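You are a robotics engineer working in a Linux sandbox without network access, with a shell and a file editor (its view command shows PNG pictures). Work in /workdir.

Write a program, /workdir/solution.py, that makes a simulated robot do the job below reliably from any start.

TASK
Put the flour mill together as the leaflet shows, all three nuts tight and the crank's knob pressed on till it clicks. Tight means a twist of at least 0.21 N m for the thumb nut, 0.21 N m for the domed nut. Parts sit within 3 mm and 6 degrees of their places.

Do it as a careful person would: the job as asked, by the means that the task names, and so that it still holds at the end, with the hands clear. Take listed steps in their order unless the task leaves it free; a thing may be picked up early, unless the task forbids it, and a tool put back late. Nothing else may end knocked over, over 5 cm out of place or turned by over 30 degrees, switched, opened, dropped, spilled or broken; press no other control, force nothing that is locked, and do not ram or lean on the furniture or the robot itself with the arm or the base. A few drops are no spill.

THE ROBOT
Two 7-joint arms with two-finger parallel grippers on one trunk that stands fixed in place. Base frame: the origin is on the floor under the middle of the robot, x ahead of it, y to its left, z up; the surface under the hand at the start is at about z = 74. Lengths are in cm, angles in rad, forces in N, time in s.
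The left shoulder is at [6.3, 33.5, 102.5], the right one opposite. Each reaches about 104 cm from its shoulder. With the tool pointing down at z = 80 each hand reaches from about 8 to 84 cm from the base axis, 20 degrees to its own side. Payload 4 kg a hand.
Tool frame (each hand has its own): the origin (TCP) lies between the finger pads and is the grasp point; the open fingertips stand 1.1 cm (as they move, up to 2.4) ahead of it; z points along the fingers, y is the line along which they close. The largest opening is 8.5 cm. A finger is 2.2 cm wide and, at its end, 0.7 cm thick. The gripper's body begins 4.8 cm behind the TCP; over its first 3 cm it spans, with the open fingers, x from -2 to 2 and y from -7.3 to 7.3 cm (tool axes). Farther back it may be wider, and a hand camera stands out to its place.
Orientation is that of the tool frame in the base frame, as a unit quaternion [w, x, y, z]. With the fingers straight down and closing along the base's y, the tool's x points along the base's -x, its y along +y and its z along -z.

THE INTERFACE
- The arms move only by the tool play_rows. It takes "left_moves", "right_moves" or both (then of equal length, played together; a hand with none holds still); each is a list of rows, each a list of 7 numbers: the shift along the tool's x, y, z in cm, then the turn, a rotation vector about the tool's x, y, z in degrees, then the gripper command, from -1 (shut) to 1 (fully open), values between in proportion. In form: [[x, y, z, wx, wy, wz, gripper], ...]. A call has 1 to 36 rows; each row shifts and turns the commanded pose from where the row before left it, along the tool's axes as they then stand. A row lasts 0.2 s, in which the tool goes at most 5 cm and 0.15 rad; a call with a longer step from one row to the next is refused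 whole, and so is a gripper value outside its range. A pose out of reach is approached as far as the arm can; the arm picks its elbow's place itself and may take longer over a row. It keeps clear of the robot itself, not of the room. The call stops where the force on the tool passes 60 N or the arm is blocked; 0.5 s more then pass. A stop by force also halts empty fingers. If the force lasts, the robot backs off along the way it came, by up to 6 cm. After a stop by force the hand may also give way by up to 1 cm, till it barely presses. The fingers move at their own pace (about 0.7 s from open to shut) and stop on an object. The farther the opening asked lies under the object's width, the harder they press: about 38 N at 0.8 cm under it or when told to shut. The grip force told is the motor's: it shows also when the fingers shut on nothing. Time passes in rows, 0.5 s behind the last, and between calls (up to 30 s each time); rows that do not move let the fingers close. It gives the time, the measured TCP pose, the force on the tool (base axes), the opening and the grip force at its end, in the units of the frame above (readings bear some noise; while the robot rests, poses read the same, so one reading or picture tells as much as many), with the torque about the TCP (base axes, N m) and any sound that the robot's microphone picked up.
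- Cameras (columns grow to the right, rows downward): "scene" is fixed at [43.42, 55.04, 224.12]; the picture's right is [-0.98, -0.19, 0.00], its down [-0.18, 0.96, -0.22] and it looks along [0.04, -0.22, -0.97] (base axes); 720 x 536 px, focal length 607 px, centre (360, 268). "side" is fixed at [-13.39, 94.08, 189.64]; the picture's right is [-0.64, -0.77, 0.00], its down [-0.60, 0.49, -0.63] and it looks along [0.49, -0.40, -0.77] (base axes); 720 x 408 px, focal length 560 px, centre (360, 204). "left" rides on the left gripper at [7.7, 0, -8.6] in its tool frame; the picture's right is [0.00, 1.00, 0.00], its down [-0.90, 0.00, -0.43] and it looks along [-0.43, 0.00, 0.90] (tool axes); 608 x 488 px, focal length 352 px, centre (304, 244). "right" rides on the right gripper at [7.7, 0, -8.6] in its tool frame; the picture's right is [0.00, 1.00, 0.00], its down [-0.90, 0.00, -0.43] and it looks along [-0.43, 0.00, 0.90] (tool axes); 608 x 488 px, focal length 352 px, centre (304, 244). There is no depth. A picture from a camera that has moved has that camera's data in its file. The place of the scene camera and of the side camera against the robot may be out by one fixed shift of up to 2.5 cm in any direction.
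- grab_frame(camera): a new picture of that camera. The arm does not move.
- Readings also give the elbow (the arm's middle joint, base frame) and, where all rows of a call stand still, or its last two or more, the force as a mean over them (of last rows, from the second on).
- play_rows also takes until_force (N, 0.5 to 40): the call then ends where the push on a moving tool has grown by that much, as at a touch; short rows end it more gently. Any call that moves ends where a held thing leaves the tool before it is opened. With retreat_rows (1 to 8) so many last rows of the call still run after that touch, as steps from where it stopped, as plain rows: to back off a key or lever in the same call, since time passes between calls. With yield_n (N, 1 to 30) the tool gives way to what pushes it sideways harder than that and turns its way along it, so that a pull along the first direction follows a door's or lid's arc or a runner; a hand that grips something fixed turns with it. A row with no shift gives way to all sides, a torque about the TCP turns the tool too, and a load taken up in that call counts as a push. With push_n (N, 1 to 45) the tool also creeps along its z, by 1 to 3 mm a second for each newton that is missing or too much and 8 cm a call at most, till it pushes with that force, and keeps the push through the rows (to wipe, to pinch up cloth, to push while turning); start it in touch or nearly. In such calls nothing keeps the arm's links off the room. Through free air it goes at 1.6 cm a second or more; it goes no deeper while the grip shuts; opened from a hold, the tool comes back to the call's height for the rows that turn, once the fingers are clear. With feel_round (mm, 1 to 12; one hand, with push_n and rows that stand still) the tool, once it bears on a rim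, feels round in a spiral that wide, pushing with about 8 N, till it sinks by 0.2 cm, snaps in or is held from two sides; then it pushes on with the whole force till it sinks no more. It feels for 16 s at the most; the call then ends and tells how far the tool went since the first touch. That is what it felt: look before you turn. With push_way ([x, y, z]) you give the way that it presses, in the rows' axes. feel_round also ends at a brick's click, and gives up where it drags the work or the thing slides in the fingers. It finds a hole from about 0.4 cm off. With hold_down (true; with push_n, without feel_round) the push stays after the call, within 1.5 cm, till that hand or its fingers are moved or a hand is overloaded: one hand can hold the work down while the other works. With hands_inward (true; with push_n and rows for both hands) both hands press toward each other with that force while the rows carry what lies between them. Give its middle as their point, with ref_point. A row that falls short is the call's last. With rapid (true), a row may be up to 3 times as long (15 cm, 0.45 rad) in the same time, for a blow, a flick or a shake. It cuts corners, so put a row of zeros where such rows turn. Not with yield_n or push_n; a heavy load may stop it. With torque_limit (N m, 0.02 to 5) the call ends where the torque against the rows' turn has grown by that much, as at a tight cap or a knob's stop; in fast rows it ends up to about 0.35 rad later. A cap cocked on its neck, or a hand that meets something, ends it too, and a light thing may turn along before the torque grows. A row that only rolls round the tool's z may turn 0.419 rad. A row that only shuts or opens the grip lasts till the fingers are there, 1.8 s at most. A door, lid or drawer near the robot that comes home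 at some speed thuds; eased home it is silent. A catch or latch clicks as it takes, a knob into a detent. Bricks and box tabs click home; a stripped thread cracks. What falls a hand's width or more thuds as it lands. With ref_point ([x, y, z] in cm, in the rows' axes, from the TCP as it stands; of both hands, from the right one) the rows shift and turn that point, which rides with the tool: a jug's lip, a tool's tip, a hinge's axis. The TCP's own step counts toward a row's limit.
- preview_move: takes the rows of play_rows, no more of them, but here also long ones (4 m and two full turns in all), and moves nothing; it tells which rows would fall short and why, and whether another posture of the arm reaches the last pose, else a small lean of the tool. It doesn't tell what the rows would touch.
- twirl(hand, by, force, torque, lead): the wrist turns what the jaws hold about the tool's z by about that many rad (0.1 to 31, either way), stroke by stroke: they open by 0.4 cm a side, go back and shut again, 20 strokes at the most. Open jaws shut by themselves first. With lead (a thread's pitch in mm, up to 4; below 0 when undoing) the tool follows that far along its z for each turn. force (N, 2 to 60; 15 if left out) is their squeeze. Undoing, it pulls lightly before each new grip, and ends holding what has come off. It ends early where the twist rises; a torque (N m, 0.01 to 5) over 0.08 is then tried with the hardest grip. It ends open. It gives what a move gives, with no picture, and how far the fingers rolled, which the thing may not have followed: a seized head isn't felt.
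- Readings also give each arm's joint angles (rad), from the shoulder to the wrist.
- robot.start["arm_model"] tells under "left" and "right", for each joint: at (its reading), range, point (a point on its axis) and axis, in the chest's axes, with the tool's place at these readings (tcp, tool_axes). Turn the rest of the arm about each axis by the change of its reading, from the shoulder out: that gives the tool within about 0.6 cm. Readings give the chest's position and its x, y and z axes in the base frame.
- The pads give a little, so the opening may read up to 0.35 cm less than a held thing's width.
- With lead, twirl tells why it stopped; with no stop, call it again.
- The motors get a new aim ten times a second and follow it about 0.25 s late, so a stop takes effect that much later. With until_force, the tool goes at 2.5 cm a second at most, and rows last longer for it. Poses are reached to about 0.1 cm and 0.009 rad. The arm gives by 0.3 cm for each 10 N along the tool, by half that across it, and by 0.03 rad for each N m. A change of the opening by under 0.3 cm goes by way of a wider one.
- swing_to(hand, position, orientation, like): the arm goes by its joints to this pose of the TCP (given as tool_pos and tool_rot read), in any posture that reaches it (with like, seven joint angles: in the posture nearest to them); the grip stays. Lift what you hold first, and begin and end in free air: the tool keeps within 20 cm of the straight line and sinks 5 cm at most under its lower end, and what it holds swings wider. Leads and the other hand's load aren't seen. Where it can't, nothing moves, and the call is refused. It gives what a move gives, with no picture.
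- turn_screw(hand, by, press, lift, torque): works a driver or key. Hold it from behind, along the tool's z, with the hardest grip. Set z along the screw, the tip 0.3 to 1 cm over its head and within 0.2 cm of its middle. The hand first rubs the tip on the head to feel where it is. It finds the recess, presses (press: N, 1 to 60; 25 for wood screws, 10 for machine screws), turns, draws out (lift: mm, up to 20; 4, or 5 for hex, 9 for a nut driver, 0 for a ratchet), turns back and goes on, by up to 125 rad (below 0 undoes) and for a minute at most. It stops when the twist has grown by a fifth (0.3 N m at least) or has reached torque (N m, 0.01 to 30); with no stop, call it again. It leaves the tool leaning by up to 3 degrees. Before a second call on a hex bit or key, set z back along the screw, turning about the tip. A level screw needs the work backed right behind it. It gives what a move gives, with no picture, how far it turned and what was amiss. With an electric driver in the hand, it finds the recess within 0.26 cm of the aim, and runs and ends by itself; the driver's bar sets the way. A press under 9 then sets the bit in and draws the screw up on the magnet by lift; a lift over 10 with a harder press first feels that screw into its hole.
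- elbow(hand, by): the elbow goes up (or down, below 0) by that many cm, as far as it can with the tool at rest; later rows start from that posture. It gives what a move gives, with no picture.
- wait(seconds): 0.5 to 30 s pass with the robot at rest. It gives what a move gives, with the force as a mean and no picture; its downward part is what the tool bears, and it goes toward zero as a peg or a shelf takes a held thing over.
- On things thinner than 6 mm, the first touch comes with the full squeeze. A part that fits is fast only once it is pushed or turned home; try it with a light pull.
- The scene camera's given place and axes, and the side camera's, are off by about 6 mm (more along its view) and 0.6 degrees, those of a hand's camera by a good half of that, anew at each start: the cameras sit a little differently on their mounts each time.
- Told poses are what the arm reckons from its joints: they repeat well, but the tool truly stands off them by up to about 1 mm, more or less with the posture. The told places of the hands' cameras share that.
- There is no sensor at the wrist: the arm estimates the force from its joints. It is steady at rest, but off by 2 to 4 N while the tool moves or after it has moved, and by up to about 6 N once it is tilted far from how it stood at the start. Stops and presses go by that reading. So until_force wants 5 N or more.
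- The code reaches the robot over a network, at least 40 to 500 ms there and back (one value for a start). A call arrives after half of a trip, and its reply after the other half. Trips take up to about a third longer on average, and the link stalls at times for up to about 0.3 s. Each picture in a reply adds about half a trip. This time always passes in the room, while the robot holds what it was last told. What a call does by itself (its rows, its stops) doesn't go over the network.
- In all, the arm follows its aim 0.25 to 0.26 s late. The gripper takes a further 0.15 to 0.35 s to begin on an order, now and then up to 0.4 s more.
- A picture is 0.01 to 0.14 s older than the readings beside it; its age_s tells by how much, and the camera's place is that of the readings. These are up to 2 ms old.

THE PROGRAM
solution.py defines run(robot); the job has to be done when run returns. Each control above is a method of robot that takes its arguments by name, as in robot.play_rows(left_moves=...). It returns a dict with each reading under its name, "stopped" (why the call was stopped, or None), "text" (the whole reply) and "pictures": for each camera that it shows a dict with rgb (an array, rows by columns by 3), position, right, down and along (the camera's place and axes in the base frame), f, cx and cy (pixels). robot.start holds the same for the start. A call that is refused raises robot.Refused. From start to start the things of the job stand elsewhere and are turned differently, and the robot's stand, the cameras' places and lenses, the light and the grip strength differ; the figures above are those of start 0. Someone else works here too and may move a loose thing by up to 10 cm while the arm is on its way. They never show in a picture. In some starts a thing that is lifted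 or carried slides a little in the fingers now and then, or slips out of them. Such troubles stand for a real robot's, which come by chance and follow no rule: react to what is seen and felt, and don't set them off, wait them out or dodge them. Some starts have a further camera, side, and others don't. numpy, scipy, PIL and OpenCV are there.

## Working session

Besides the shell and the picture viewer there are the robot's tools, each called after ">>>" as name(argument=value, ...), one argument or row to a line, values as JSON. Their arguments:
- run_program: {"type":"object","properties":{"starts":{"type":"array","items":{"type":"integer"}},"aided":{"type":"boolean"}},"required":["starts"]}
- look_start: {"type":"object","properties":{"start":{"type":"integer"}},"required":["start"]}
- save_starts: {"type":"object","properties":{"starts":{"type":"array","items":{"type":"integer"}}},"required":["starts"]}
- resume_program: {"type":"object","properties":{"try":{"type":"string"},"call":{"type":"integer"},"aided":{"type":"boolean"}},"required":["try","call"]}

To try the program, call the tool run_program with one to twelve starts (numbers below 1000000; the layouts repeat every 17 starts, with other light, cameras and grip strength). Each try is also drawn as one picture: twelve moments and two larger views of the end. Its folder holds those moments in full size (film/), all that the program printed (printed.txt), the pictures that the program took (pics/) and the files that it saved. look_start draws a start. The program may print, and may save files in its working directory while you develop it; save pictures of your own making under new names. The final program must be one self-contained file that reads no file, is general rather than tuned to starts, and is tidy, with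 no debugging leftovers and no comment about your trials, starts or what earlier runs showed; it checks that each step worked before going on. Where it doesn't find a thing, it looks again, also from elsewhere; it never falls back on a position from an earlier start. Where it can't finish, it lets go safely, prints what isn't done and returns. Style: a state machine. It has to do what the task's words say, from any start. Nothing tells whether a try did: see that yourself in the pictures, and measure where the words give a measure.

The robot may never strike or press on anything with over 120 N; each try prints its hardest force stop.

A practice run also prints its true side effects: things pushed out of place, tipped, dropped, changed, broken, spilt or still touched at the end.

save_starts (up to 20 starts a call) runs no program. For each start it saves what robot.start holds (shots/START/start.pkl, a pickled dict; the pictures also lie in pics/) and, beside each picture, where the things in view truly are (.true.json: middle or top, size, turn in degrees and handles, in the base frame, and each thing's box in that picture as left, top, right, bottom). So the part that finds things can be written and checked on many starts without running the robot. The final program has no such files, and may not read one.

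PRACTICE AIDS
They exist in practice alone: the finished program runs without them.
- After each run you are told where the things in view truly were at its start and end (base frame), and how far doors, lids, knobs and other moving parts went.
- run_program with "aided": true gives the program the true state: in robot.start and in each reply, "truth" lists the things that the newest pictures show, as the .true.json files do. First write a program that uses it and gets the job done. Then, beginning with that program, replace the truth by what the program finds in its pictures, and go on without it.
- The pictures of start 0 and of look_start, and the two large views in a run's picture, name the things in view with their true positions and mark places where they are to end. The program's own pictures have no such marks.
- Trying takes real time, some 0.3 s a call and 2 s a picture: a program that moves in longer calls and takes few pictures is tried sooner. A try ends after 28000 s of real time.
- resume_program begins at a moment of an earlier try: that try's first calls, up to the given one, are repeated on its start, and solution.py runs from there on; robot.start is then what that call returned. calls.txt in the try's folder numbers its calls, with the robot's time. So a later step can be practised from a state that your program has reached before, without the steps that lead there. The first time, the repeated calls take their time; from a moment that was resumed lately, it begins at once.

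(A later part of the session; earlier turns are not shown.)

```bash
cd /workdir && cat src/00_head.py src/10_geometry.py src/35_kit.py
```

```text
"""Assembles the flour mill in the order of its leaflet.

Lengths are in cm, forces in N, and angles in degrees except for joints and rotation vectors.
Poses are 4 x 4 matrices in the robot's base frame.
"""
import copy
import itertools
from collections import namedtuple
from enum import Enum, auto
from functools import cached_property

import cv2
import numpy as np
from scipy.spatial.transform import Rotation


class Setback(Exception):
    """A step did not go as planned."""


# ---------------------------------------------------------------- poses and solids

def shift(x=0.0, y=0.0, z=0.0):
    pose = np.eye(4)
    pose[:3, 3] = x, y, z
    return pose


def twist(rotation_vector):
    pose = np.eye(4)
    pose[:3, :3] = cv2.Rodrigues(np.array(rotation_vector, float))[0]
    return pose


def turn(axis, degrees):
    return twist(np.eye(3)['xyz'.index(axis)] * np.radians(degrees))


def inverse(pose):
    result = np.eye(4)
    result[:3, :3] = pose[:3, :3].T
    result[:3, 3] = -pose[:3, :3].T @ pose[:3, 3]
    return result


def moved(pose, points):
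    """The points carried by a pose, or by each of a stack of poses."""
    return np.asarray(points) @ np.swapaxes(pose[..., :3, :3], -1, -2) + (
        pose[:3, 3] if pose.ndim == 2 else pose[..., None, :3, 3])


def placed(pose, position):
    """The pose with its origin put at a position."""
    result = pose.copy()
    result[:3, 3] = position
    return result


def unit(vectors):
    vectors = np.asarray(vectors, float)
    return vectors / (np.linalg.norm(vectors, axis=-1, keepdims=True) + 1e-12)


def rotation_between(first, second):
    """The rotation vector from one pose to another, in the axes of the first."""
    return Rotation.from_matrix(first[:3, :3].T @ second[:3, :3]).as_rotvec()


def distance(first, second):
    return float(np.linalg.norm(first[:3, 3] - second[:3, 3]))


def angle(first, second):
    """Degrees between two directions."""
    return float(np.degrees(np.arccos(np.clip(unit(first) @ unit(second), -1, 1))))


def heading(pose):
    """Degrees by which a nearly upright pose is turned about the vertical."""
    return float(np.degrees(np.arctan2(pose[1, 0] - pose[0, 1], pose[0, 0] + pose[1, 1])))


def wrapped(degrees, period=360.0):
    return (degrees + period / 2) % period - period / 2


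def thinned(values, count):
    return values[np.linspace(0, len(values), min(count, len(values)), False).astype(int)]


def line(first, second):
    """Points every 1.5 cm or less from one point to another."""
    return np.linspace(first, second, 2 + int(np.linalg.norm(second - first) / 1.5))


def blend(first, second, share):
    position = first[:3, 3] + share * (second[:3, 3] - first[:3, 3])
    return placed(first @ twist(share * rotation_between(first, second)), position)


UP = np.array([0.0, 0.0, 1.0])


def aim(yaw, lean):
    """A tool pointing down and leant toward the heading yaw, its camera on top."""
    return turn('z', yaw) @ turn('x', 180) @ turn('y', lean)


class Solid:
    """A box, or a cylinder along z, given by its pose and half sizes."""

    def __init__(self, pose, half, is_round=False):
        self.pose, self.half, self.is_round = pose, np.array(half, float), is_round
        self.bulk = float(np.linalg.norm(half))

    def at(self, pose):
        return Solid(pose @ self.pose, self.half, self.is_round)

    def gap(self, points):
        """Signed distances from points to the surface."""
        x, y, z = np.moveaxis((points - self.pose[:3, 3]) @ self.pose[:3, :3], -1, 0)
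        over = [np.abs(z) - self.half[2]]
        if self.is_round:
            over.append(np.hypot(x, y) - self.half[0])
        else:
            over += [np.abs(x) - self.half[0], np.abs(y) - self.half[1]]
        over = np.array(over)
        return np.sqrt((np.maximum(over, 0) ** 2).sum(0)) + np.minimum(over.max(0), 0)

    def hides(self, points, eye):
        """Which of the points lie behind this solid as seen from the eye."""
        start = (points - self.pose[:3, 3]) @ self.pose[:3, :3]
        ray = (eye - points) @ self.pose[:3, :3] + 1e-9
        half = self.half
        one, other = (-half - start) / ray, (half - start) / ray
        enter, leave = np.minimum(one, other), np.maximum(one, other)
        if self.is_round:
            square = (ray[:, :2] ** 2).sum(1)
            middle = -(start[:, :2] * ray[:, :2]).sum(1) / square
            spread = middle ** 2 - ((start[:, :2] ** 2).sum(1) - half[0] ** 2) / square
            spread = np.sign(spread) * np.sqrt(np.abs(spread))
            enter[:, :2], leave[:, :2] = (middle - spread)[:, None], (middle + spread)[:, None]
        return np.maximum(enter.max(1), 0) < np.minimum(leave.min(1), 1)


def box(x0, x1, y0, y1, z0, z1):
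    low, high = np.array([x0, y0, z0], float), np.array([x1, y1, z1], float)
    return Solid(shift(*(low + high) / 2), np.abs(high - low) / 2)


def post(radius, z0, z1, x=0.0, y=0.0):
    return Solid(shift(x, y, (z0 + z1) / 2), [radius, radius, (z1 - z0) / 2], True)


def clearance(solids, points, radii=0.0, enough=6.0):
    """The least gap, at most `enough`, between the solids and each set of balls."""
    flat = points.reshape(-1, 3)
    reach = enough + np.max(radii)
    low, high = flat.min(0, initial=1e9) - reach, flat.max(0, initial=-1e9) + reach
    least = np.full(points.shape[:-2], float(enough))
    for solid in solids:
        extent, centre = np.abs(solid.pose[:3, :3]) @ solid.half, solid.pose[:3, 3]
        if np.all(centre + extent > low) and np.all(centre - extent < high):
            least = np.minimum(least, (solid.gap(points) - radii).min(-1))
    return least


# ---------------------------------------------------------------- the kit and the room
# In the mill's frame the origin lies on the floor under the spindle, and the drawers open toward -x.

TABLE, BOARD, PLINTH, DECK = 74.0, 75.2, 76.2, 82.2
ROD_Y, ROD_TOP, SLOT_Y, CRANK_ARM = 7.5, 96.78, 4.7, 9.5
LEAFLET = box(0, 12, 16.5, 60, 0, 33).at(shift(8.3, 0, TABLE) @ turn('y', 16))
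LEAFLET_FOOT = box(8.5, 28, 16.8, 60, 70, 75)
ROOM = [box(-23.8, 28, -60, 60, 60, TABLE), box(27.5, 60, -150, 150, 0, 250), box(-30, 28, -150, -61, 0, 90.5),
        box(-20, 28, -150, -64, 0, 95), box(-130, -50, 29, 100, 0, 162), box(-130, 28, 88, 150, 0, 250),
        LEAFLET, LEAFLET_FOOT]
TRAY = Block(-21.48, 7.36, -43.87, 43.87, TABLE, BOARD)
STAND = Block(0.52, 4.9, -19.37, -14.98, BOARD, 77.37)
BASE = [Block(-6.53, 6.53, -9.98, 9.98, 79.75, DECK), Block(-6.3, 6.3, -9.73, 9.73, PLINTH - 0.1, 79.75),
        Block(-8.74, 6.3, -9.93, 9.93, BOARD, PLINTH - 0.1)]
RESTS = [Block(x0, x1, y - 0.5, y + 0.5, BOARD, 76) for x0, x1, rows
         in ((-11.9, -8.3, (-19, -25)), (-18.8, -14.4, (-23.5, -32.5))) for y in rows]
PEGS = [post(0.45, BOARD, 76.4, x, -39) for x in (2.7, -4)]
RODS = [Lathe((DECK, 0.387), (95.05, 0.387), (95.05, 0.314), (ROD_TOP, 0.314), pose=shift(y=y))
        for y in (ROD_Y, -ROD_Y)]
OPENINGS = [tube(1, 80, DECK)] + [Block(-6.3, 4, y - 2.9, y + 2.9, PLINTH - 0.1, 79.75) for y in (SLOT_Y, -SLOT_Y)]
BODY = Shape([*BASE, *RODS], OPENINGS, 0.5)
MILL = Shape([*BASE, *RODS, TRAY, STAND], OPENINGS, 0.7)
HOLE = Shape([Block(-6.53, 6.53, -9.98, 9.98, -2.4, 0)], [tube(1, -2.2, 0)], 0.3)
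ROD_TIP = Shape([Lathe((-5, 0.387), (-1.73, 0.387), (-1.73, 0.314), (0, 0.314))], step=0.1)
SUPPORTS = [TRAY, *RESTS, STAND, BASE[2], BASE[0]]


def ground_level(points):
    """The height of what a loose part would rest on, at points in the mill's frame."""
    level = np.full(len(points), TABLE, np.float32)
    for block in SUPPORTS:
        level[np.all((points[:, :2] > block.low[:2]) & (points[:, :2] < block.high[:2]), 1)] = block.high[2]
    return level


def tip_reach(opening):
    """How far the fingertips stand ahead of the TCP."""
    return float(np.sqrt(5.715 ** 2 - (opening / 2 - 0.49) ** 2) - 3.27)


# The tool's pose in the part's frame. Grasps of one family differ only by their spin about the part's axis.
Grasp = namedtuple('Grasp', 'tool width cost family spin')

# Colours, as lowest and highest (hue in degrees, saturation, value).
GLARE = [((-30, 0, 0.8), (330, 0.25, 1))]
PINE = [((33, 0.25, 0.55), (58, 0.72, 1))]
MAHOGANY = [((10, 0.7, 0.15), (27, 1, 1))]
WOOD = [((22, 0, 0), (60, 0.95, 1))]
DARK = [((22, 0, 0), (330, 0.85, 0.45)), ((-30, 0, 0), (330, 0.45, 0.75))]
GREEN = [((55, 0, 0), (330, 1, 1)), ((35, 0, 0), (55, 0.8, 0.6))]
WHITE = [((-30, 0, 0.55), (330, 0.33, 1)), ((27, 0, 0), (38, 0.5, 1))]
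STEEL = [((-30, 0, 0), (330, 0.3, 1)), ((18, 0, 0), (40, 0.5, 1)), ((22, 0, 0), (36, 0.72, 0.65))]
BRONZE = [((19, 0.75, 0), (38, 1, 1)), ((30, 0.4, 0.9), (45, 1, 1))] + GLARE
BRASS = [((27, 0.72, 0), (60, 1, 1)), ((47, 0.2, 0.7), (62, 1, 1))] + GLARE
BRICK = [((8, 0.5, 0), (18.5, 0.88, 1))]
RED = [((-15, 0.4, 0), (12, 1, 1))]


class Grip:
    """A place where the pads can take a part: from the heights `low` up, or from `high` down if it is inverted.

    The tool's heading is one of `yaws` at the spot `at`, and the whole may be spun about the part's axis.
    """

    ALL_ROUND = range(0, 360, 15)

    def __init__(self, width, low, high=None, at=(0, 0), yaws=(0,), spins=ALL_ROUND,
                 leans=(-35, -15, 0, 15, 25, 35, 55, 70), depths=(1.15, 0.45), cost=0.0, frame=np.eye(4)):
        self.width, self.grasps = width, []
        ends = [shift(z=low)] + ([] if high is None else [shift(z=high) @ turn('x', 180)])
        for (side, end), yaw, lean, depth in itertools.product(enumerate(ends), yaws, leans, depths):
            if lean == 0 and depth != depths[0]:
                continue
            rise = depth * np.cos(np.radians(lean)) + 1.1 * abs(np.sin(np.radians(lean)))
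            tool = frame @ shift(*at) @ end @ shift(z=rise) @ aim(yaw, lean) @ shift(z=depth - tip_reach(width))
            price = cost + max(lean / 100, -lean / 12) + 1.5 * (depth != depths[0])
            self.grasps += [Grasp(turn('z', spin) @ tool, width, price, (self, side, yaw, lean, depth), spin)
                            for spin in spins]


def flats(width, low, high=None, x=0.0, spins=(0,), **options):
    """A grip across two faces that run along x."""
    return Grip(width, low, high, (x, 0), (0, 180), spins, **{'depths': (1.15,), **options})


def ends(length):
    """Grips from end to end, to pull a lying part out of a tight spot."""
    return [Grip(length, low, yaws=(90, 270), leans=(0,), cost=4 + 2 * low, frame=shift(z=length / 2) @ turn('y', -90))
            for low in (-0.7, 0.05)]


class Kind:
    """A sort of part. Its origin lies in its foot, and z is up as it sits in the mill.

    period: the turn about z after which it looks the same, 0 if it is round
    lying: the turns that lay it on its side; reversible: whether it is the same upside down
    mark: points and their colour that tell it from a lookalike, if that is not simply its whole body
    """

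    def __init__(self, name, colour, shape, grips, period=0, lying=(turn('y', 90),), reversible=False, mark=None):
        self.name, self.colour, self.shape, self.mark = name, colour, shape, mark or (shape.core, colour)
        self.grasps = [grasp for grip in grips for grasp in grip.grasps]
        self.period, self.lying, self.reversible = period, lying, reversible


ON_EITHER_SIDE = turn('x', 90), turn('x', -90)
DRAWER = Kind(
    'drawer', WOOD,
    Shape([Block(-3.46, 5.75, -2.78, 2.78, 0, 3.1), Block(-3.96, -3.46, -2.8, 2.8, 0, 3.5),
           Lathe((0, 0.47), (0.95, 0.47), (0.95, 0.88), (1.8, 0.88), pose=shift(-3.96, 0, 1.92) @ turn('y', -90))],
          [Block(-3.46, 5.38, -2.4, 2.4, 0.44, 3.1)], 0.4),
    [flats(5.6, 1.0, x=-2.3), flats(5.6, 1.7, x=-2.3, cost=1), flats(5.6, 1.0, 2.5, x=2, cost=1),
     *(Grip(0.45, 1.5, at=(0.5, y), yaws=(0, 180), spins=(0,), depths=(1.15,), cost=2) for y in (2.59, -2.59))],
    360, ON_EITHER_SIDE, mark=(np.array([[x, y, 2.4] for x in (-5.5, -5.2) for y in (-0.4, 0, 0.4)]), WHITE))
BEARING = Kind(
    'bearing', BRONZE,
    Shape([Lathe((0, 0.98), (1.6, 0.98), (1.6, 1.54), (2.4, 1.54))], [Lathe((0, 0.63), (2.15, 0.63), (2.4, 0.78))]),
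    [Grip(3.1, 1.72, 2.25), Grip(3.1, 0.6, cost=1)], lying=(turn('y', 68),))
SPINDLE = Kind(
    'spindle', STEEL,
    Shape([Lathe((0, 0.59), (2.2, 0.59), (2.2, 1.11), (2.6, 1.11)), square(0.58, 2.6, 7.1),
           tube(0.59, 7.1, 16.62), square(0.405, 16.62, 17.72), tube(0.3, 17.72, 19.2)], step=0.25),
    [Grip(1.18, 13.2, depths=(1.5,)), Grip(1.18, 8, leans=(-35, 55), depths=(-0.45, -1.0), cost=2)],
    90, (turn('y', 92),))
LOWER_STONE = Kind(
    'lower millstone', BRICK, Shape([tube(2.4, 0, 1.8)], [square(0.63, 0, 1.8)]), [Grip(4.75, 0.2, 1.6)], 90)
WORM = Kind(
    'feed worm', STEEL, Shape([tube(1.13, 0, 3.0)], [square(0.63, 0, 3.0)]), [Grip(2.5, 0.4, 2.6), *ends(3)],
    90, reversible=True)
UPPER_STONE = Kind(
    'upper millstone', DARK, Shape([tube(2.4, 0, 1.5)], [tube(1.48, 0, 1.5)]), [Grip(4.75, 0.2, 1.4)],
    reversible=True)
CASE = Kind(
    'stone case', GREEN, Shape([tube(2.96, 0, 5.4)], [tube(2.5, 0, 5.4)], 0.3), [Grip(5.9, 2.3, 3.2), *ends(5.4)],
    reversible=True)
HOPPER = Kind(
    'hopper', WOOD,
    Shape([Lathe((0, 2.44), (0.65, 2.44), (0.65, 2.9), (1.15, 2.9), (1.15, 2.32), (5.2, 4.51), (7, 4.52))],
          [Lathe((0, 1.7), (1, 1.7), (5.3, 4.22), (7, 4.26))], 0.35),
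    [Grip(0.35, 5.5, at=(0, 4.38), yaws=(0, 180), depths=(1.15,))], lying=(turn('y', 70),))
PILLAR = Kind(
    'pillar', DARK, Shape([tube(1, 0, 11.8)], [tube(0.5, 0, 11.8)], 0.3),
    [Grip(2.0, 8.2, depths=(1.5,)), Grip(2.0, 6, 5.8, leans=(-35, 55), depths=(0.15, -0.25), cost=2)], reversible=True)
BRIDGE = Kind(
    'bridge bar', GREEN + GLARE,
    Shape([Block(-ROD_Y, ROD_Y, -1.11, 1.11, 0, 1), tube(2, 0, 1)] + [tube(1.4, 0, 1, x) for x in (ROD_Y, -ROD_Y)],
          [tube(1.03, 0, 1)] + [tube(0.47, 0, 1, x) for x in (ROD_Y, -ROD_Y)], 0.3),
    [flats(4.0, -0.3, leans=(0,)), flats(2.2, 0.15, x=3.3, spins=(0, 180), cost=-0.5)], 180, (), True)
BUSH = Kind(
    'bush', WHITE,
    Shape([Lathe((0, 0.97), (0.9, 0.97), (0.9, 1.36), (3.1, 1.36))], [Lathe((0, 0.62), (2.85, 0.62), (3.1, 0.79))]),
    [Grip(2.8, 1.15, 2.85), *ends(3.1)])
THUMB_NUT = Kind(
    'thumb nut', BRASS, Shape([Lathe((0, 0.9), (0.33, 0.9), (0.33, 1.33), (1.42, 1.33))], [tube(0.42, 0, 1.42)]),
    [Grip(2.75, 0.2, 1.2), *ends(1.4)])
CRANK = Kind(
    'crank', DARK,
    Shape([Block(0, CRANK_ARM, -0.8, 0.8, 0, 1.2), tube(1.29, 0, 1.2), tube(1.1, 0, 1.2, CRANK_ARM),
           Lathe((1.2, 0.39), (3.25, 0.39), (3.5, 0.25), pose=shift(CRANK_ARM))], [square(0.43, 0, 1.2)], 0.25),
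    [flats(1.6, 0.15, x=4.0), flats(1.55, 0.15, x=6.5, cost=1), Grip(2.55, 0.15, 1.0, cost=2.5),
     Grip(0.75, 1.35, at=(CRANK_ARM, 0), yaws=(90, 270), spins=(0,), depths=(0.3, 0), leans=(-35, 55), cost=3)],
    360, ON_EITHER_SIDE)
DOMED_NUT = Kind(
    'domed nut', STEEL,
    Shape([tube(0.93, 0, 0.4), Fluted(12, 0.035, (0.4, 1.38), (1.75, 1.38)),
           Lathe((1.65, 1.33), (1.85, 1.31), (2.05, 1.19), (2.25, 0.8), (2.42, 0.01))], [tube(0.33, 0, 1.4)], 0.15),
    [Grip(2.9, 0.25, 1.95, spins=range(15, 360, 30)), *ends(2.4)], 30, (turn('y', 90) @ turn('z', 15),))
KNOB = Kind(
    'knob', RED, Shape([Lathe((0, 1.08), (0.9, 1.08), (2.2, 1.44), (3.2, 1.44), (4.03, 1.0), (4.3, 0.01))]),
    [Grip(2.9, 1.2, 4.0), *ends(4.3)], lying=(turn('y', 90), turn('y', 79)))
DRAWER_PUSH = flats(0.0, 1.2, x=-6.86, leans=(0,))
CRANK_PIN = Grip(0.75, 0.25, leans=(55, 70, 85), depths=(0.9,))
NUTS = THUMB_NUT, DOMED_NUT
KEYED = LOWER_STONE, WORM, CRANK


class Part:
    """One step of the leaflet. The part goes to its seat against the direction `way`, over the length `stroke`."""

    def __init__(self, kind, seat, mouth, way=UP):
        self.kind, self.seat, self.way = kind, seat, np.array(way, float)
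        self.stroke = mouth - seat[:3, 3] @ self.way
        self.on_spindle = mouth == SPINDLE_TOP
        clear = self.way * (self.stroke + 1)
        self.lane = np.vstack([line(0 * UP, clear), line(clear, clear + (5 - 3.5 * self.way[2]) * UP)])
        self.pose = self.last_seen = None
        self.fitted, self.to_fasten = False, kind in (*NUTS, KNOB)
        self.setbacks = self.approaches = 0

    @property
    def solids(self):
        return [] if self.pose is None else [solid.at(self.pose) for solid in self.kind.shape.solids]

    @property
    def centre(self):
        return moved(self.pose, self.kind.shape.centre)


SPINDLE_TOP, DRAWER_AJAR = 100.0, 4.55


def leaflet():
    """The parts in the order in which they go on."""
    return [*(Part(DRAWER, shift(-2.35 - DRAWER_AJAR, y, PLINTH), 12.3, (-1, 0, 0)) for y in (SLOT_Y, -SLOT_Y)),
            Part(BEARING, shift(z=80.6), DECK),
            Part(SPINDLE, shift(z=80.8), 83.0),
            Part(LOWER_STONE, shift(z=83.4), SPINDLE_TOP),
            Part(WORM, shift(z=85.2), SPINDLE_TOP),
            Part(UPPER_STONE, shift(z=85.2), SPINDLE_TOP),
            Part(CASE, shift(z=DECK), SPINDLE_TOP),
            Part(HOPPER, shift(z=86.97), SPINDLE_TOP),
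            *(Part(PILLAR, shift(0, y, DECK), ROD_TOP) for y in (ROD_Y, -ROD_Y)),
            Part(BRIDGE, shift(z=94.0) @ turn('z', 90), SPINDLE_TOP),
            Part(BUSH, shift(z=94.1), SPINDLE_TOP),
            *(Part(THUMB_NUT, shift(0, y, 95.0), ROD_TOP) for y in (ROD_Y, -ROD_Y)),
            Part(CRANK, shift(z=97.42) @ turn('z', -90), SPINDLE_TOP),
            Part(DOMED_NUT, shift(z=98.62), SPINDLE_TOP),
            Part(KNOB, shift(0, -CRANK_ARM, 98.62), 100.92)]
```

```bash
cd /workdir && cat src/45_finder.py src/65_bench.py
```

```text
# ---------------------------------------------------------------- finding loose parts

def rough_mill(view):
    """The pose of the mill to within a few cm, from the pale tray on the red table; None if that does not show."""
    grid = np.dstack(np.meshgrid(np.arange(-10.0, 130), np.arange(-110.0, 110), [BOARD], indexing='ij'))
    pale, red = (sample(view.coloured(colour), view.project(grid), cv2.BORDER_CONSTANT) / 255
                 for colour in (PINE, MAHOGANY))
    near = np.dstack(np.meshgrid(np.arange(-55.0, 56), np.arange(-55.0, 56), [BOARD - 0.5], indexing='ij'))
    found = []
    for yaw in range(-44, 45, 2):
        gap = TRAY.solids[0].gap(moved(turn('z', -yaw), near))
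        inside, around = (cv2.filter2D(tones, -1, area / area.sum(), borderType=cv2.BORDER_CONSTANT)
                          for tones, area in ((pale - red, gap < 0), (red - pale, (gap > 0) & (gap < 6))))
        scores = np.maximum(inside, 0) * around
        found.append((scores.max(), *grid.reshape(-1, 3)[scores.argmax(), :2], yaw))
    score, x, y, yaw = max(found)
    return shift(x, y) @ turn('z', yaw) if score > 0.02 else None


def settled(kind, pose):
    """The pose of a resting part, set exactly upright on its support if it stands nearly so."""
    if kind.reversible and pose[2, 2] < -0.2:
        pose = pose @ shift(z=kind.shape.high[2]) @ turn('x', 180)
    if angle(pose[:3, 2], UP) > 2 + 20 / kind.shape.size ** 1.5:
        return pose
    upright = shift(*moved(pose, kind.shape.centre)) @ turn('z', heading(pose)) @ shift(*-kind.shape.centre)
    levels = np.array([TABLE] + [block.high[2] for block in SUPPORTS])
    drop = min(upright[2, 3] - levels, key=abs)
    return shift(z=-drop * (abs(drop) < 0.65)) @ upright


def likeness(views, kind, pose, support, solids):
    """How well the views bear out a part, from the share of its outline that shows and from its colour."""
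    points, colour = moved(pose, kind.mark[0]), kind.mark[1]
    shares = np.concatenate([sample(view.coloured(colour), view.project(points)[None])[0][view.shows(points, solids)]
                             for view in views]) / 255
    return support * min(1.0, 0.3 + 1.4 * (shares.sum() + 1) / (len(shares) + 2))


class Finder:
    """Tries the ways in which a part can rest on the table against the edges and colours in a set of views."""

    STEP, SCALE, LEVEL = 0.35, 9.0, 76.0
    CORNER, EXTENT = np.array([-34.0, -70.0]), np.array([70.0, 140.0])
    SURE, PLAUSIBLE = 0.56, 0.33

    def __init__(self, views, mill, solids):
        self.views, self.mill, self.solids = views, mill, solids
        x, y = np.meshgrid(*(np.arange(0, length, self.STEP) for length in self.EXTENT), indexing='ij')
        spots = np.c_[x.ravel(), y.ravel(), 0 * x.ravel()] + [*self.CORNER, 0]
        self.columns, self.ground = x.shape[1], ground_level(spots)
        spots[:, 2] = self.ground
        self.index = np.flatnonzero((np.abs(spots[:, 0] - 1) < 24) & (np.abs(spots[:, 1]) < 59)
                                    & (LEAFLET_FOOT.gap(spots) > 0))
        self.spots = spots[self.index].astype(np.float32)
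        self.eyes = moved(inverse(mill), [view.eye for view in views]).astype(np.float32)
        slants = np.linalg.norm(self.spots[:, None, :2] - self.eyes[:, :2], axis=2) / (self.eyes[:, 2] - self.LEVEL)
        for slant, view in zip(slants.T, views):
            near = np.flatnonzero(slant < 1.2)
            slant[near] += 2 * ~view.shows(moved(mill, self.spots[near] + 1.5 * UP), solids, margin=15)
        self.choice = np.argsort(slants, 1)[:, :4]
        self.valid = np.take_along_axis(slants, self.choice, 1) < 1.2
        self.charts = np.array([self.chart(view) for view in views])

    def from_above(self, view, image):
        plane = moved(self.mill, np.c_[self.CORNER + [[0, 0], [1, 0], [0, 1]], [self.LEVEL] * 3])
        origin, x, y = (plane - view.eye) @ view.pose[:3, :3]
        lens = np.c_[view.focal * np.eye(3)[:, :2], [*view.middle, 1]]
        return cv2.warpPerspective(image, lens @ np.c_[(y - origin) / self.SCALE, (x - origin) / self.SCALE, origin],
                                   tuple(int(length * self.SCALE) for length in self.EXTENT[::-1]),
                                   flags=cv2.INTER_LINEAR | cv2.WARP_INVERSE_MAP, borderMode=cv2.BORDER_REPLICATE)

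    def chart(self, view):
        """The view from straight above: the strength of edges in eight directions, and a layer for a colour."""
        grain, layers = grain_of(self.from_above(view, view.image), 3.5), []
        for double in np.arange(8) * np.pi / 4:
            strength = np.maximum(grain @ np.float32([np.cos(double), np.sin(double)]), 0) ** 2
            layers.append(cv2.blur(cv2.dilate((255 * strength).astype(np.uint8), np.ones((3, 3))), (3, 3)))
        return np.dstack(layers + layers[:1])

    def read(self, rows, heights, points, layers, count):
        """The mean of the charts at points set on some of the spots, over the steepest views of each spot."""
        choice, valid = self.choice[rows, :count], self.valid[rows, :count]
        eyes = self.eyes[choice][:, :, None]
        stretch = (eyes[..., 2] - self.LEVEL) / np.maximum(eyes[..., 2] - (heights[:, None, None] + points[:, 2]), 1)
        cell = choice[:, :, None]
        for axis in (0, 1):
            place = (self.spots[rows, axis, None, None] + points[:, axis] - eyes[..., axis]) * stretch
            place = (place + (eyes[..., axis] - float(self.CORNER[axis]))) * self.SCALE + 0.5
            size = self.charts.shape[1 + axis]
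            cell = cell * size + np.clip(place, 0, size - 1).astype(int)
        return (self.charts.ravel()[cell * 9 + layers].mean(2) / 255 * valid).sum(1) / (valid.sum(1) + 0.25)

    def attitudes(self, kind, manner):
        """Attitudes of a part, each with its tilt over an edge of the tray and the spots where it may occur."""
        def spins(period):
            count = 1 + int(np.radians(period) * kind.shape.size / 1.4)
            return [turn('z', period * each / count) for each in range(count)]

        if manner != 'leaning':
            found = {'upright': spins(kind.period),
                     'lying': [spin @ side for side in kind.lying for spin in spins(180 if kind.reversible else 360)],
                     'inverted': [spin @ turn('x', 180) for spin in spins(kind.period) if not kind.reversible]}
            return [(attitude, np.eye(4), True) for attitude in found[manner]]
        found = []
        for axis, sign in itertools.product((0, 1), (1, -1)):
            beyond = sign * (self.spots[:, axis] - (TRAY.high if sign > 0 else TRAY.low)[axis])
            near = (beyond > -1.5) & (beyond < 5) & (TRAY.solids[0].gap(self.spots) < 5)
            for tilt in np.radians([7, 14, 22, 30]):
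                tip = twist(tilt * sign * np.cross(UP, np.eye(3)[axis]))
                found += [(spin, tip, near) for spin in spins(kind.period)]
        return found

    def guesses(self, kind, manner, free, count):
        """The likeliest poses, on the free spots, for a part that rests in the given manner."""
        shape, found = kind.shape, []
        for attitude, tip, allowed in self.attitudes(kind, manner):
            rows = np.flatnonzero(free & allowed)
            pose = tip @ attitude @ shift(*-shape.centre)
            levels = moved(attitude, shape.points)[:, 2]
            feet = moved(pose, thinned(shape.points[levels < levels.min() + 0.1], 30))
            heights = np.zeros(len(rows), np.float32)
            for cell, foot in zip(np.round(feet[:, :2] / self.STEP).astype(int) @ [self.columns, 1], feet):
                np.maximum(heights, self.ground[self.index[rows] + cell] - foot[2], heights)
            points, tangents = (thinned(each, 60) for each in shape.outline(moved(inverse(pose), [2, 1, 60])))
            points, core = moved(pose, points).astype(np.float32), moved(pose, shape.core).astype(np.float32)
            tangents = tangents @ pose[:3, :3].T
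            layers = np.round(np.arctan2(-tangents[:, 1], tangents[:, 0]) * 8 / np.pi).astype(int) % 8
            for few, views, kept in ((12, 2, 1500), (30, 3, 200), (60, 4, 30)):
                scores = (self.read(rows, heights, thinned(points, few), thinned(layers, few), views)
                          * np.minimum(0.1 + self.read(rows, heights, core[:few // 4], 8, views), 0.7))
                best = np.argsort(-scores)[:kept]
                rows, heights, scores = rows[best], heights[best], scores[best]
            found += [(score, np.r_[spot[:2], height], pose)
                      for score, spot, height in zip(scores, self.spots[rows], heights)]
        chosen = []
        for _, centre, pose in sorted(found, key=lambda each: -each[0])[:600]:
            rivals = [other for middle, other in chosen if np.linalg.norm(middle - centre) < 1.5]
            if len(rivals) < 2 and all(np.linalg.norm(rotation_between(other, pose)) > 0.45 for other in rivals):
                chosen.append((centre, pose))
            if len(chosen) == count:
                break
        return [self.mill @ shift(*centre) @ pose for centre, pose in chosen]

    def sightings(self, kind, number, taken):
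        """Scored poses for so many parts of a kind, outside the taken solids."""
        for chart, view in zip(self.charts, self.views):
            chart[..., 8] = self.from_above(view, view.coloured(kind.colour))
        rows = np.flatnonzero(self.valid[:, 0])
        around = np.float32(thinned(kind.shape.core, 16) - kind.shape.centre * [1, 1, 0])
        free = np.zeros(len(self.spots), bool)
        free[rows] = self.read(rows, self.spots[rows, 2], around, 8, 3) > 0.02
        free[free] = clearance(taken, moved(self.mill, self.spots[free] + UP)[:, None]) > 0.6
        found = []
        for manner in ('upright', 'leaning', 'lying', 'inverted'):
            for guess in self.guesses(kind, manner, free, 2 * number + 2):
                centre = moved(inverse(self.mill) @ guess, kind.shape.centre)
                row = np.abs(self.spots - centre)[:, :2].sum(1).argmin()
                views = [self.views[each] for each in self.choice[row][self.valid[row]]]
                spreads = (0.3, 0.3, 0.2, 4, 4, 10) if manner == 'leaning' else (0.3, 0.3, 0.05, 1, 1, 10)
                pose, support = fit(views, kind.shape, guess, spreads, self.solids + taken, (4, 3, 2))
                found.append((likeness(views, kind, pose, support, self.solids + taken)
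                              * (1 if manner == 'upright' else 0.9), pose))
            sure = [pose for score, pose in found if score > self.SURE]
            if kind.shape.size > 8 and sure and (number == 1 or any(distance(sure[0], each) > 5 for each in sure)):
                break
        return found

    def find(self, parts, taken):
        """Gives each of the parts a pose, or None; the plainer a part is, the later it gets its turn."""
        kinds = sorted(dict.fromkeys(part.kind for part in parts), key=lambda kind: -kind.shape.size)
        groups = [[kind] for kind in kinds if kind.shape.size > 6.5]
        groups += [[kind for kind in kinds[len(groups):] if (kind is DOMED_NUT) == last] for last in (False, True)]
        for group in groups:
            wanted = [part for part in parts if part.kind in group]
            found = [(score, kind, pose) for kind in group
                     for score, pose in self.sightings(kind, sum(part.kind is kind for part in wanted), taken)]
            for part in wanted:
                part.pose = None
            for score, kind, pose in sorted(found, key=lambda each: -each[0]):
                part = next((part for part in wanted if part.kind is kind and part.pose is None), None)
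                overlap = np.mean(clearance(taken, moved(pose, kind.shape.core)[:, None]) < 0)
                if part and score > self.PLAUSIBLE and overlap < 0.15:
                    part.pose = pose
                    taken = taken + [solid.at(pose) for solid in kind.shape.solids]


# ---------------------------------------------------------------- keeping track of the work

# Where the hands look from: the spot looked at, the camera's height over it, the tool's heading and its leans.
OVERVIEW = (-2, 0, 82), 36, 30, (25,)
SLANTS = (110, (-5,)), (-90, (-5,)), (-40, (50,))
LOOKOUTS = {
    'left': [((-2, 0, 82), 29, *slant) for slant in SLANTS]
    + [((x, y, 75), height, None, (15, 25))
       for x, y, height in ((12, 6, 35), (-14, 12, 35), (-2, 28, 30), (-12, 30, 30), (-2, 47, 30), (-12, 47, 30))],
    'right': [((-6, -22, 76), 30, -50, (0, 10)), ((-2, -8, 78), 32, 20, (50,)), ((-2, 0, 82), 29, 60, (25,)),
              ((-3, -20, 76), 33, 130, (0, 10))]
    + [((x, y, 75), 35, None, (15, 25, 35))
       for x, y in ((14, -12), (-14, -4), (-12, -24), (14, -28), (8, -44), (-12, -44))]}
PARKED = {'left': shift(35, 61, 112) @ aim(0, 0), 'right': shift(35, -38, 112) @ aim(0, 0)}
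UNSEEN = [box(-24, 28, -60, 60, TABLE, 84)]
UNSEEN_TALL = [box(-3, 5, -34, 10, TABLE, 97)]


class Bench:
    """What is known of the work: where the mill and its parts are, and how the working hand holds its part."""

    def __init__(self, robot):
        self.link = Link(robot)
        self.left, self.right = self.hands = [Hand(self.link, name) for name in ('left', 'right')]
        self.parts = leaflet()
        self.tray = self.mill = self.part = self.move = self.hand = self.helper = self.held = None
        self.unseen = UNSEEN + UNSEEN_TALL

    # ---- what is where

    def the(self, kind):
        return next(part for part in self.parts if part.kind is kind)

    def other(self, hand):
        return self.left if hand is self.right else self.right

    def solids(self, without=None):
        fixed = ROOM + PEGS + [block.solids[0] for block in (TRAY, STAND, *RESTS)] + self.unseen
        return ([solid.at(self.tray) for solid in fixed] + [solid.at(self.mill) for solid in BODY.solids]
                + [solid for part in self.parts if part is not without for solid in part.solids])

    def obstacles(self, hand, without=None):
        return self.solids(without) + self.other(hand).solids()

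    def screens(self, without=()):
        """What may hide a part from a camera; the base comes first."""
        solids = [box(-6.3, 6.3, -9.7, 9.7, BOARD, DECK - 0.1).at(self.mill), LEAFLET.at(self.tray)]
        if self.held is not None and self.part not in without:
            solids += [solid.at(self.carried) for solid in self.part.kind.shape.solids]
        return solids + [solid for part in self.parts if part not in without for solid in part.solids]

    @property
    def loose(self):
        return [part for part in self.parts if not part.fitted]

    @property
    def carried(self):
        return self.hand.pose @ self.held

    @property
    def lane(self):
        return self.part.lane @ self.mill[:3, :3].T

    @property
    def way(self):
        return self.mill[:3, :3] @ self.part.way

    @property
    def seat(self):
        """Where the hand has to bring the current part, given how the spindle and the crank stand."""
        seat = self.mill @ self.part.seat
        if self.part.kind is KNOB and self.the(CRANK).fitted:
            return placed(seat, [*moved(self.the(CRANK).pose, [CRANK_ARM, 0, 0])[:2], seat[2, 3]])
        if self.part.kind in KEYED and self.the(SPINDLE).fitted:
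            return seat @ turn('z', wrapped(heading(self.the(SPINDLE).pose) - heading(self.mill), 90))
        return seat

    @property
    def home(self):
        """Where the current part is to end."""
        return shift(*self.way * -DRAWER_AJAR * (self.part.kind is DRAWER)) @ self.seat

    def height_of(self, pose):
        return float((pose[:3, 3] - self.seat[:3, 3]) @ self.way)

    @property
    def height(self):
        """How far the held part is from its seat."""
        return self.height_of(self.carried)

    def is_started(self, pose):
        """Whether the current part, at this pose, is already on the last stretch to its seat."""
        aside = np.linalg.norm(np.cross(pose[:3, 3] - self.seat[:3, 3], self.way))
        return aside < 0.8 and self.height_of(pose) < self.part.stroke + 0.3 and angle(pose[:3, 2], UP) < 20

    def way_out(self):
        """The offsets through which the current part can be lifted from where it rests."""
        pose = self.part.pose
        rise = (self.part.stroke + 2.5 - self.height_of(pose)) * self.way[2] * self.is_started(pose)
        return line(0 * UP, max(rise, HOVER) * UP)

    def planner(self, more=()):
        return Planner(self.hands, self.tray, self.part, self.way_out(), self.seat, self.lane,
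                       [*self.solids(self.part), *more])

    def nearest(self, points):
        """The loose part, other than the current one, that is nearest to the points, and its gap."""
        gaps = [(part, clearance(part.solids, points)) for part in self.loose if part is not self.part]
        return min(gaps, key=lambda each: each[1], default=(None, np.inf))

    def ways_to(self, pose, lane, margin=0.25):
        """The options for holding the part, as it sits in the fingers, at a pose."""
        kind = self.part.kind
        grasps = [self.move.option.grasp._replace(tool=turn('z', spin) @ inverse(self.held))
                  for spin in range(0, 360, kind.period if kind.period > 30 else 5)]
        return options(self.hand, grasps, pose, lane, self.solids(), (0.8,), margin)

    # ---- the hands

    def park(self, hand):
        if distance(hand.pose, PARKED[hand.name]) > 2:
            hand.travel(PARKED[hand.name], self.obstacles(hand))

    def dismiss_helper(self):
        helper, self.helper = self.helper, None
        if helper:
            helper.grip(3)
            helper.move(shift(z=3) @ helper.pose)

    def use(self, hand):
        self.dismiss_helper()
        self.park(self.other(hand))
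        self.hand = hand

    def holds(self):
        width = self.move.option.grasp.width
        return max(0.12, width - 0.55) < self.hand.width < width + 0.4

    # ---- looking

    def views_of(self, hand, lookouts):
        """Takes a picture from each of the lookouts that the hand can reach."""
        self.use(hand)
        views = []
        for spot, height, yaw, leans in lookouts:
            yaws = range(-180, 180, 30) if yaw is None else range(yaw - 20, yaw + 21, 10)
            cameras = [self.tray @ aim(each, lean) @ CAMERA_MOUNT for each in yaws for lean in leans]
            tools = np.array([placed(camera, moved(self.tray, spot) + camera[:3, 2] * height / camera[2, 2])
                              for camera in cameras]) @ inverse(CAMERA_MOUNT)
            solids, balls = self.obstacles(hand), hand_balls(WIDEST)
            costs, postures = hand.reach(tools[:, None], solids)
            costs[clearance(solids, moved(tools, balls[:, :3]), balls[:, 3]) < 1.5] = np.inf
            if np.isfinite(costs.min()):
                try:
                    hand.travel(tools[costs.argmin()], solids, postures[costs.argmin()], WIDEST)
                except Setback:
                    continue
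                views.append(hand.look())
        return views

    def calibrate(self, views):
        """Fits the mill's pose and the way each camera sits on its mount to the views of the mill."""
        def unpack(values):
            return (shift(*values[12:14]) @ self.mill @ turn('z', values[14]),
                    [nudged(np.eye(4), np.eye(4), each) for each in (values[:6], values[6:12])])

        def poses_of(values):
            mill, mounts = unpack(values)
            return [view.pose @ inverse(view.told @ mount) @ mill for mount, own in zip(mounts, views) for view in own]

        values, support = adjust([(view, MILL, ()) for own in views for view in own], poses_of,
                                 [0.3, 0.3, 0.5, 0.3, 0.3, 0.3] * 2 + [1, 1, 1], (12, 8, 5, 3, 2, 2))
        if support < 0.5:
            raise Setback('the pictures of the base do not agree')
        self.mill, mounts = unpack(values)
        self.tray = self.mill
        for hand, mount, own in zip(self.hands, mounts, views):
            hand.correction = mount
            for view in own:
                view.pose = view.told @ mount

    def identify(self, views, parts):
        """Finds loose parts in the views."""
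        if not views:
            return
        spindle = self.the(SPINDLE)
        if spindle in parts:
            stand = self.tray @ shift(*(STAND.low + STAND.high)[:2] / 2, BOARD)
            pose, support = max((fit(views, SPINDLE.shape, stand @ turn('z', yaw), (0.05, 0.05, 0.01, 0.5, 0.5, 5),
                                     self.screens(parts), (4, 3, 2), stand) for yaw in (0, 22, 45, 68)),
                                key=lambda each: each[1])
            if support > 0.3:
                spindle.pose, parts = pose, [part for part in parts if part is not spindle]
        taken = [solid for part in self.parts if part not in parts for solid in part.solids]
        Finder(views, self.tray, self.screens(self.parts)).find(parts, taken)
        for part in parts:
            if part.pose is not None:
                part.pose = settled(part.kind, part.pose)

    def find_started(self):
        """Looks from three sides for the current part on its way to its seat; returns its pose or None."""
        kind, mouth = self.part.kind, shift(*self.way * self.part.stroke)
        spot = moved(inverse(self.tray) @ blend(self.home, mouth @ self.seat, 0.3), kind.shape.centre)
        views = self.views_of(self.left, [(spot, 27, *slant) for slant in SLANTS])
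        if not views:
            return None
        self.track(views[-1])
        middle, screens = blend(self.home, mouth @ self.seat, 0.5), self.screens([self.part])
        limits = *np.abs(self.part.way) * distance(middle, self.home), 0, 0, min(kind.period / 2, 45)
        guesses = [sweep(view, kind.shape, middle, limits, (0.1, 3), screens, placed(self.mill, middle[:3, 3]))
                   for view in views]
        found = [fit(views, kind.shape, guess, (0.1, 0.1, 0.1, 2, 2, 4), screens) for guess in [self.home, *guesses]]
        scores = [likeness(views, kind, *each, screens) for each in found]
        return found[np.argmax(scores)][0] if max(scores) > 0.38 else None

    def measure(self, view, pose, limit):
        """Refines the pose of the current part, which rests within `limit` of a pose; None if it is not there."""
        kind, screens = self.part.kind, self.screens([self.part])
        spreads = (0.2, 0.2, 0.01, 0.05, 0.05, 5) if pose[2, 2] > 0.999 else (0.2, 0.2, 0.05, 2, 2, 4)
        pose, support = refit(view, kind.shape, pose, spreads, (limit, limit, 0, 0, 0, 16 * bool(kind.period)), screens)
        return pose if likeness([view], kind, pose, support, screens) > 0.28 else None

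    def track(self, view):
        """Follows the base, which can slide on the tray, with all that is fitted to it."""
        pose, support = refit(view, BODY, self.mill, (0.1, 0.1, 1e-4, 1e-4, 1e-4, 0.3), (1.5, 1.5, 0, 0, 0, 6),
                              self.screens()[1:], self.mill)
        if support > 0.35:
            for part in self.parts:
                if part.fitted:
                    part.pose = pose @ inverse(self.mill) @ part.pose
            self.mill = pose

    def sight_crank(self, view, screens=()):
        """Measures how far the fitted crank has swung round."""
        crank = self.the(CRANK)
        pose, support = refit(view, CRANK.shape, crank.pose, (0.04, 0.04, 0.01, 0.3, 0.3, 2), (0, 0, 0, 0, 0, 40),
                              [*self.screens([crank]), *screens], crank.pose)
        if support > 0.25:
            crank.pose = pose

    def sight_spindle(self, view):
        """Measures how the fitted spindle leans and is turned; returns its tip."""
        spindle = self.the(SPINDLE)
        foot, screens = placed(self.mill, spindle.pose[:3, 3]), self.screens([spindle])
        guess = sweep(view, SPINDLE.shape, spindle.pose, (0, 0, 0, 2, 2, 0), (1, 0.25), screens, foot)
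        pose, support = fit([view], SPINDLE.shape, guess, (0.03, 0.03, 0.02, 0.5, 0.5, 2), screens, (4, 3, 2), foot)
        if support > 0.25:
            spindle.pose = pose
        return moved(spindle.pose, SPINDLE.shape.high * UP)

    def sight_mouth(self, view):
        """How far what the current part has to go into or over is seen to lie off its nominal place."""
        part, kind = self.part, self.part.kind
        if kind is KNOB:
            self.sight_crank(view)
        mouth = self.seat[:3, 3] + self.way * part.stroke

        def offset(shape, pose, spot):
            screens = [solid.at(self.carried) for solid in kind.shape.solids]
            fitted, support = fit([view], shape, pose, (0.1, 0.1, 0.005, 0.01, 0.01, 0.5), screens, (4, 3, 2))
            return (moved(fitted @ inverse(pose), spot) - spot) * (support > 0.3)

        if kind is DRAWER:
            return 0.15 * UP
        if kind in (CASE, HOPPER):
            seen = self.parts[self.parts.index(part) - 1].centre - mouth
        elif kind is BRIDGE:
            tips = moved(self.mill, [[0, y, ROD_TOP] for y in (ROD_Y, -ROD_Y)])
            seen = np.mean([offset(ROD_TIP, shift(*tip), tip) for tip in tips], 0)
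        elif part.on_spindle:
            seen = self.sight_spindle(view) - mouth
        elif kind in (KNOB, SPINDLE):
            below = self.the(CRANK if kind is KNOB else BEARING)
            seen = offset(below.kind.shape, below.pose, mouth)
        else:
            seen = offset(HOLE if kind is BEARING else ROD_TIP, shift(*mouth), mouth)
        return seen * [1, 1, 0]

    def take(self, held):
        """Notes the pose of the part in the tool's frame."""
        shape, self.held = self.part.kind.shape, held
        spots = np.vstack([thinned(shape.points, 50), shape.core[:30]])
        self.hand.load = np.c_[moved(held, spots), np.full(len(spots), 0.2)]

    def inspect_load(self, view, is_known=True):
        """Measures how the part sits in the fingers; tells whether it could be made out."""
        if not self.holds():
            raise Setback('it is no longer between the fingers')
        pads = moved(view.tool, [0, 0, tip_reach(self.hand.width) - 1])
        pose, support = fit_held(view, self.part.kind, view.tool @ self.held, pads, self.screens([self.part]), is_known)
        if support > 0.3:
            self.take(inverse(view.tool) @ pose)
        return support > 0.3

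    def has_slid(self, held):
        return distance(held, self.held) > 0.7 or angle(held[:3, 2], self.held[:3, 2]) > 6
```

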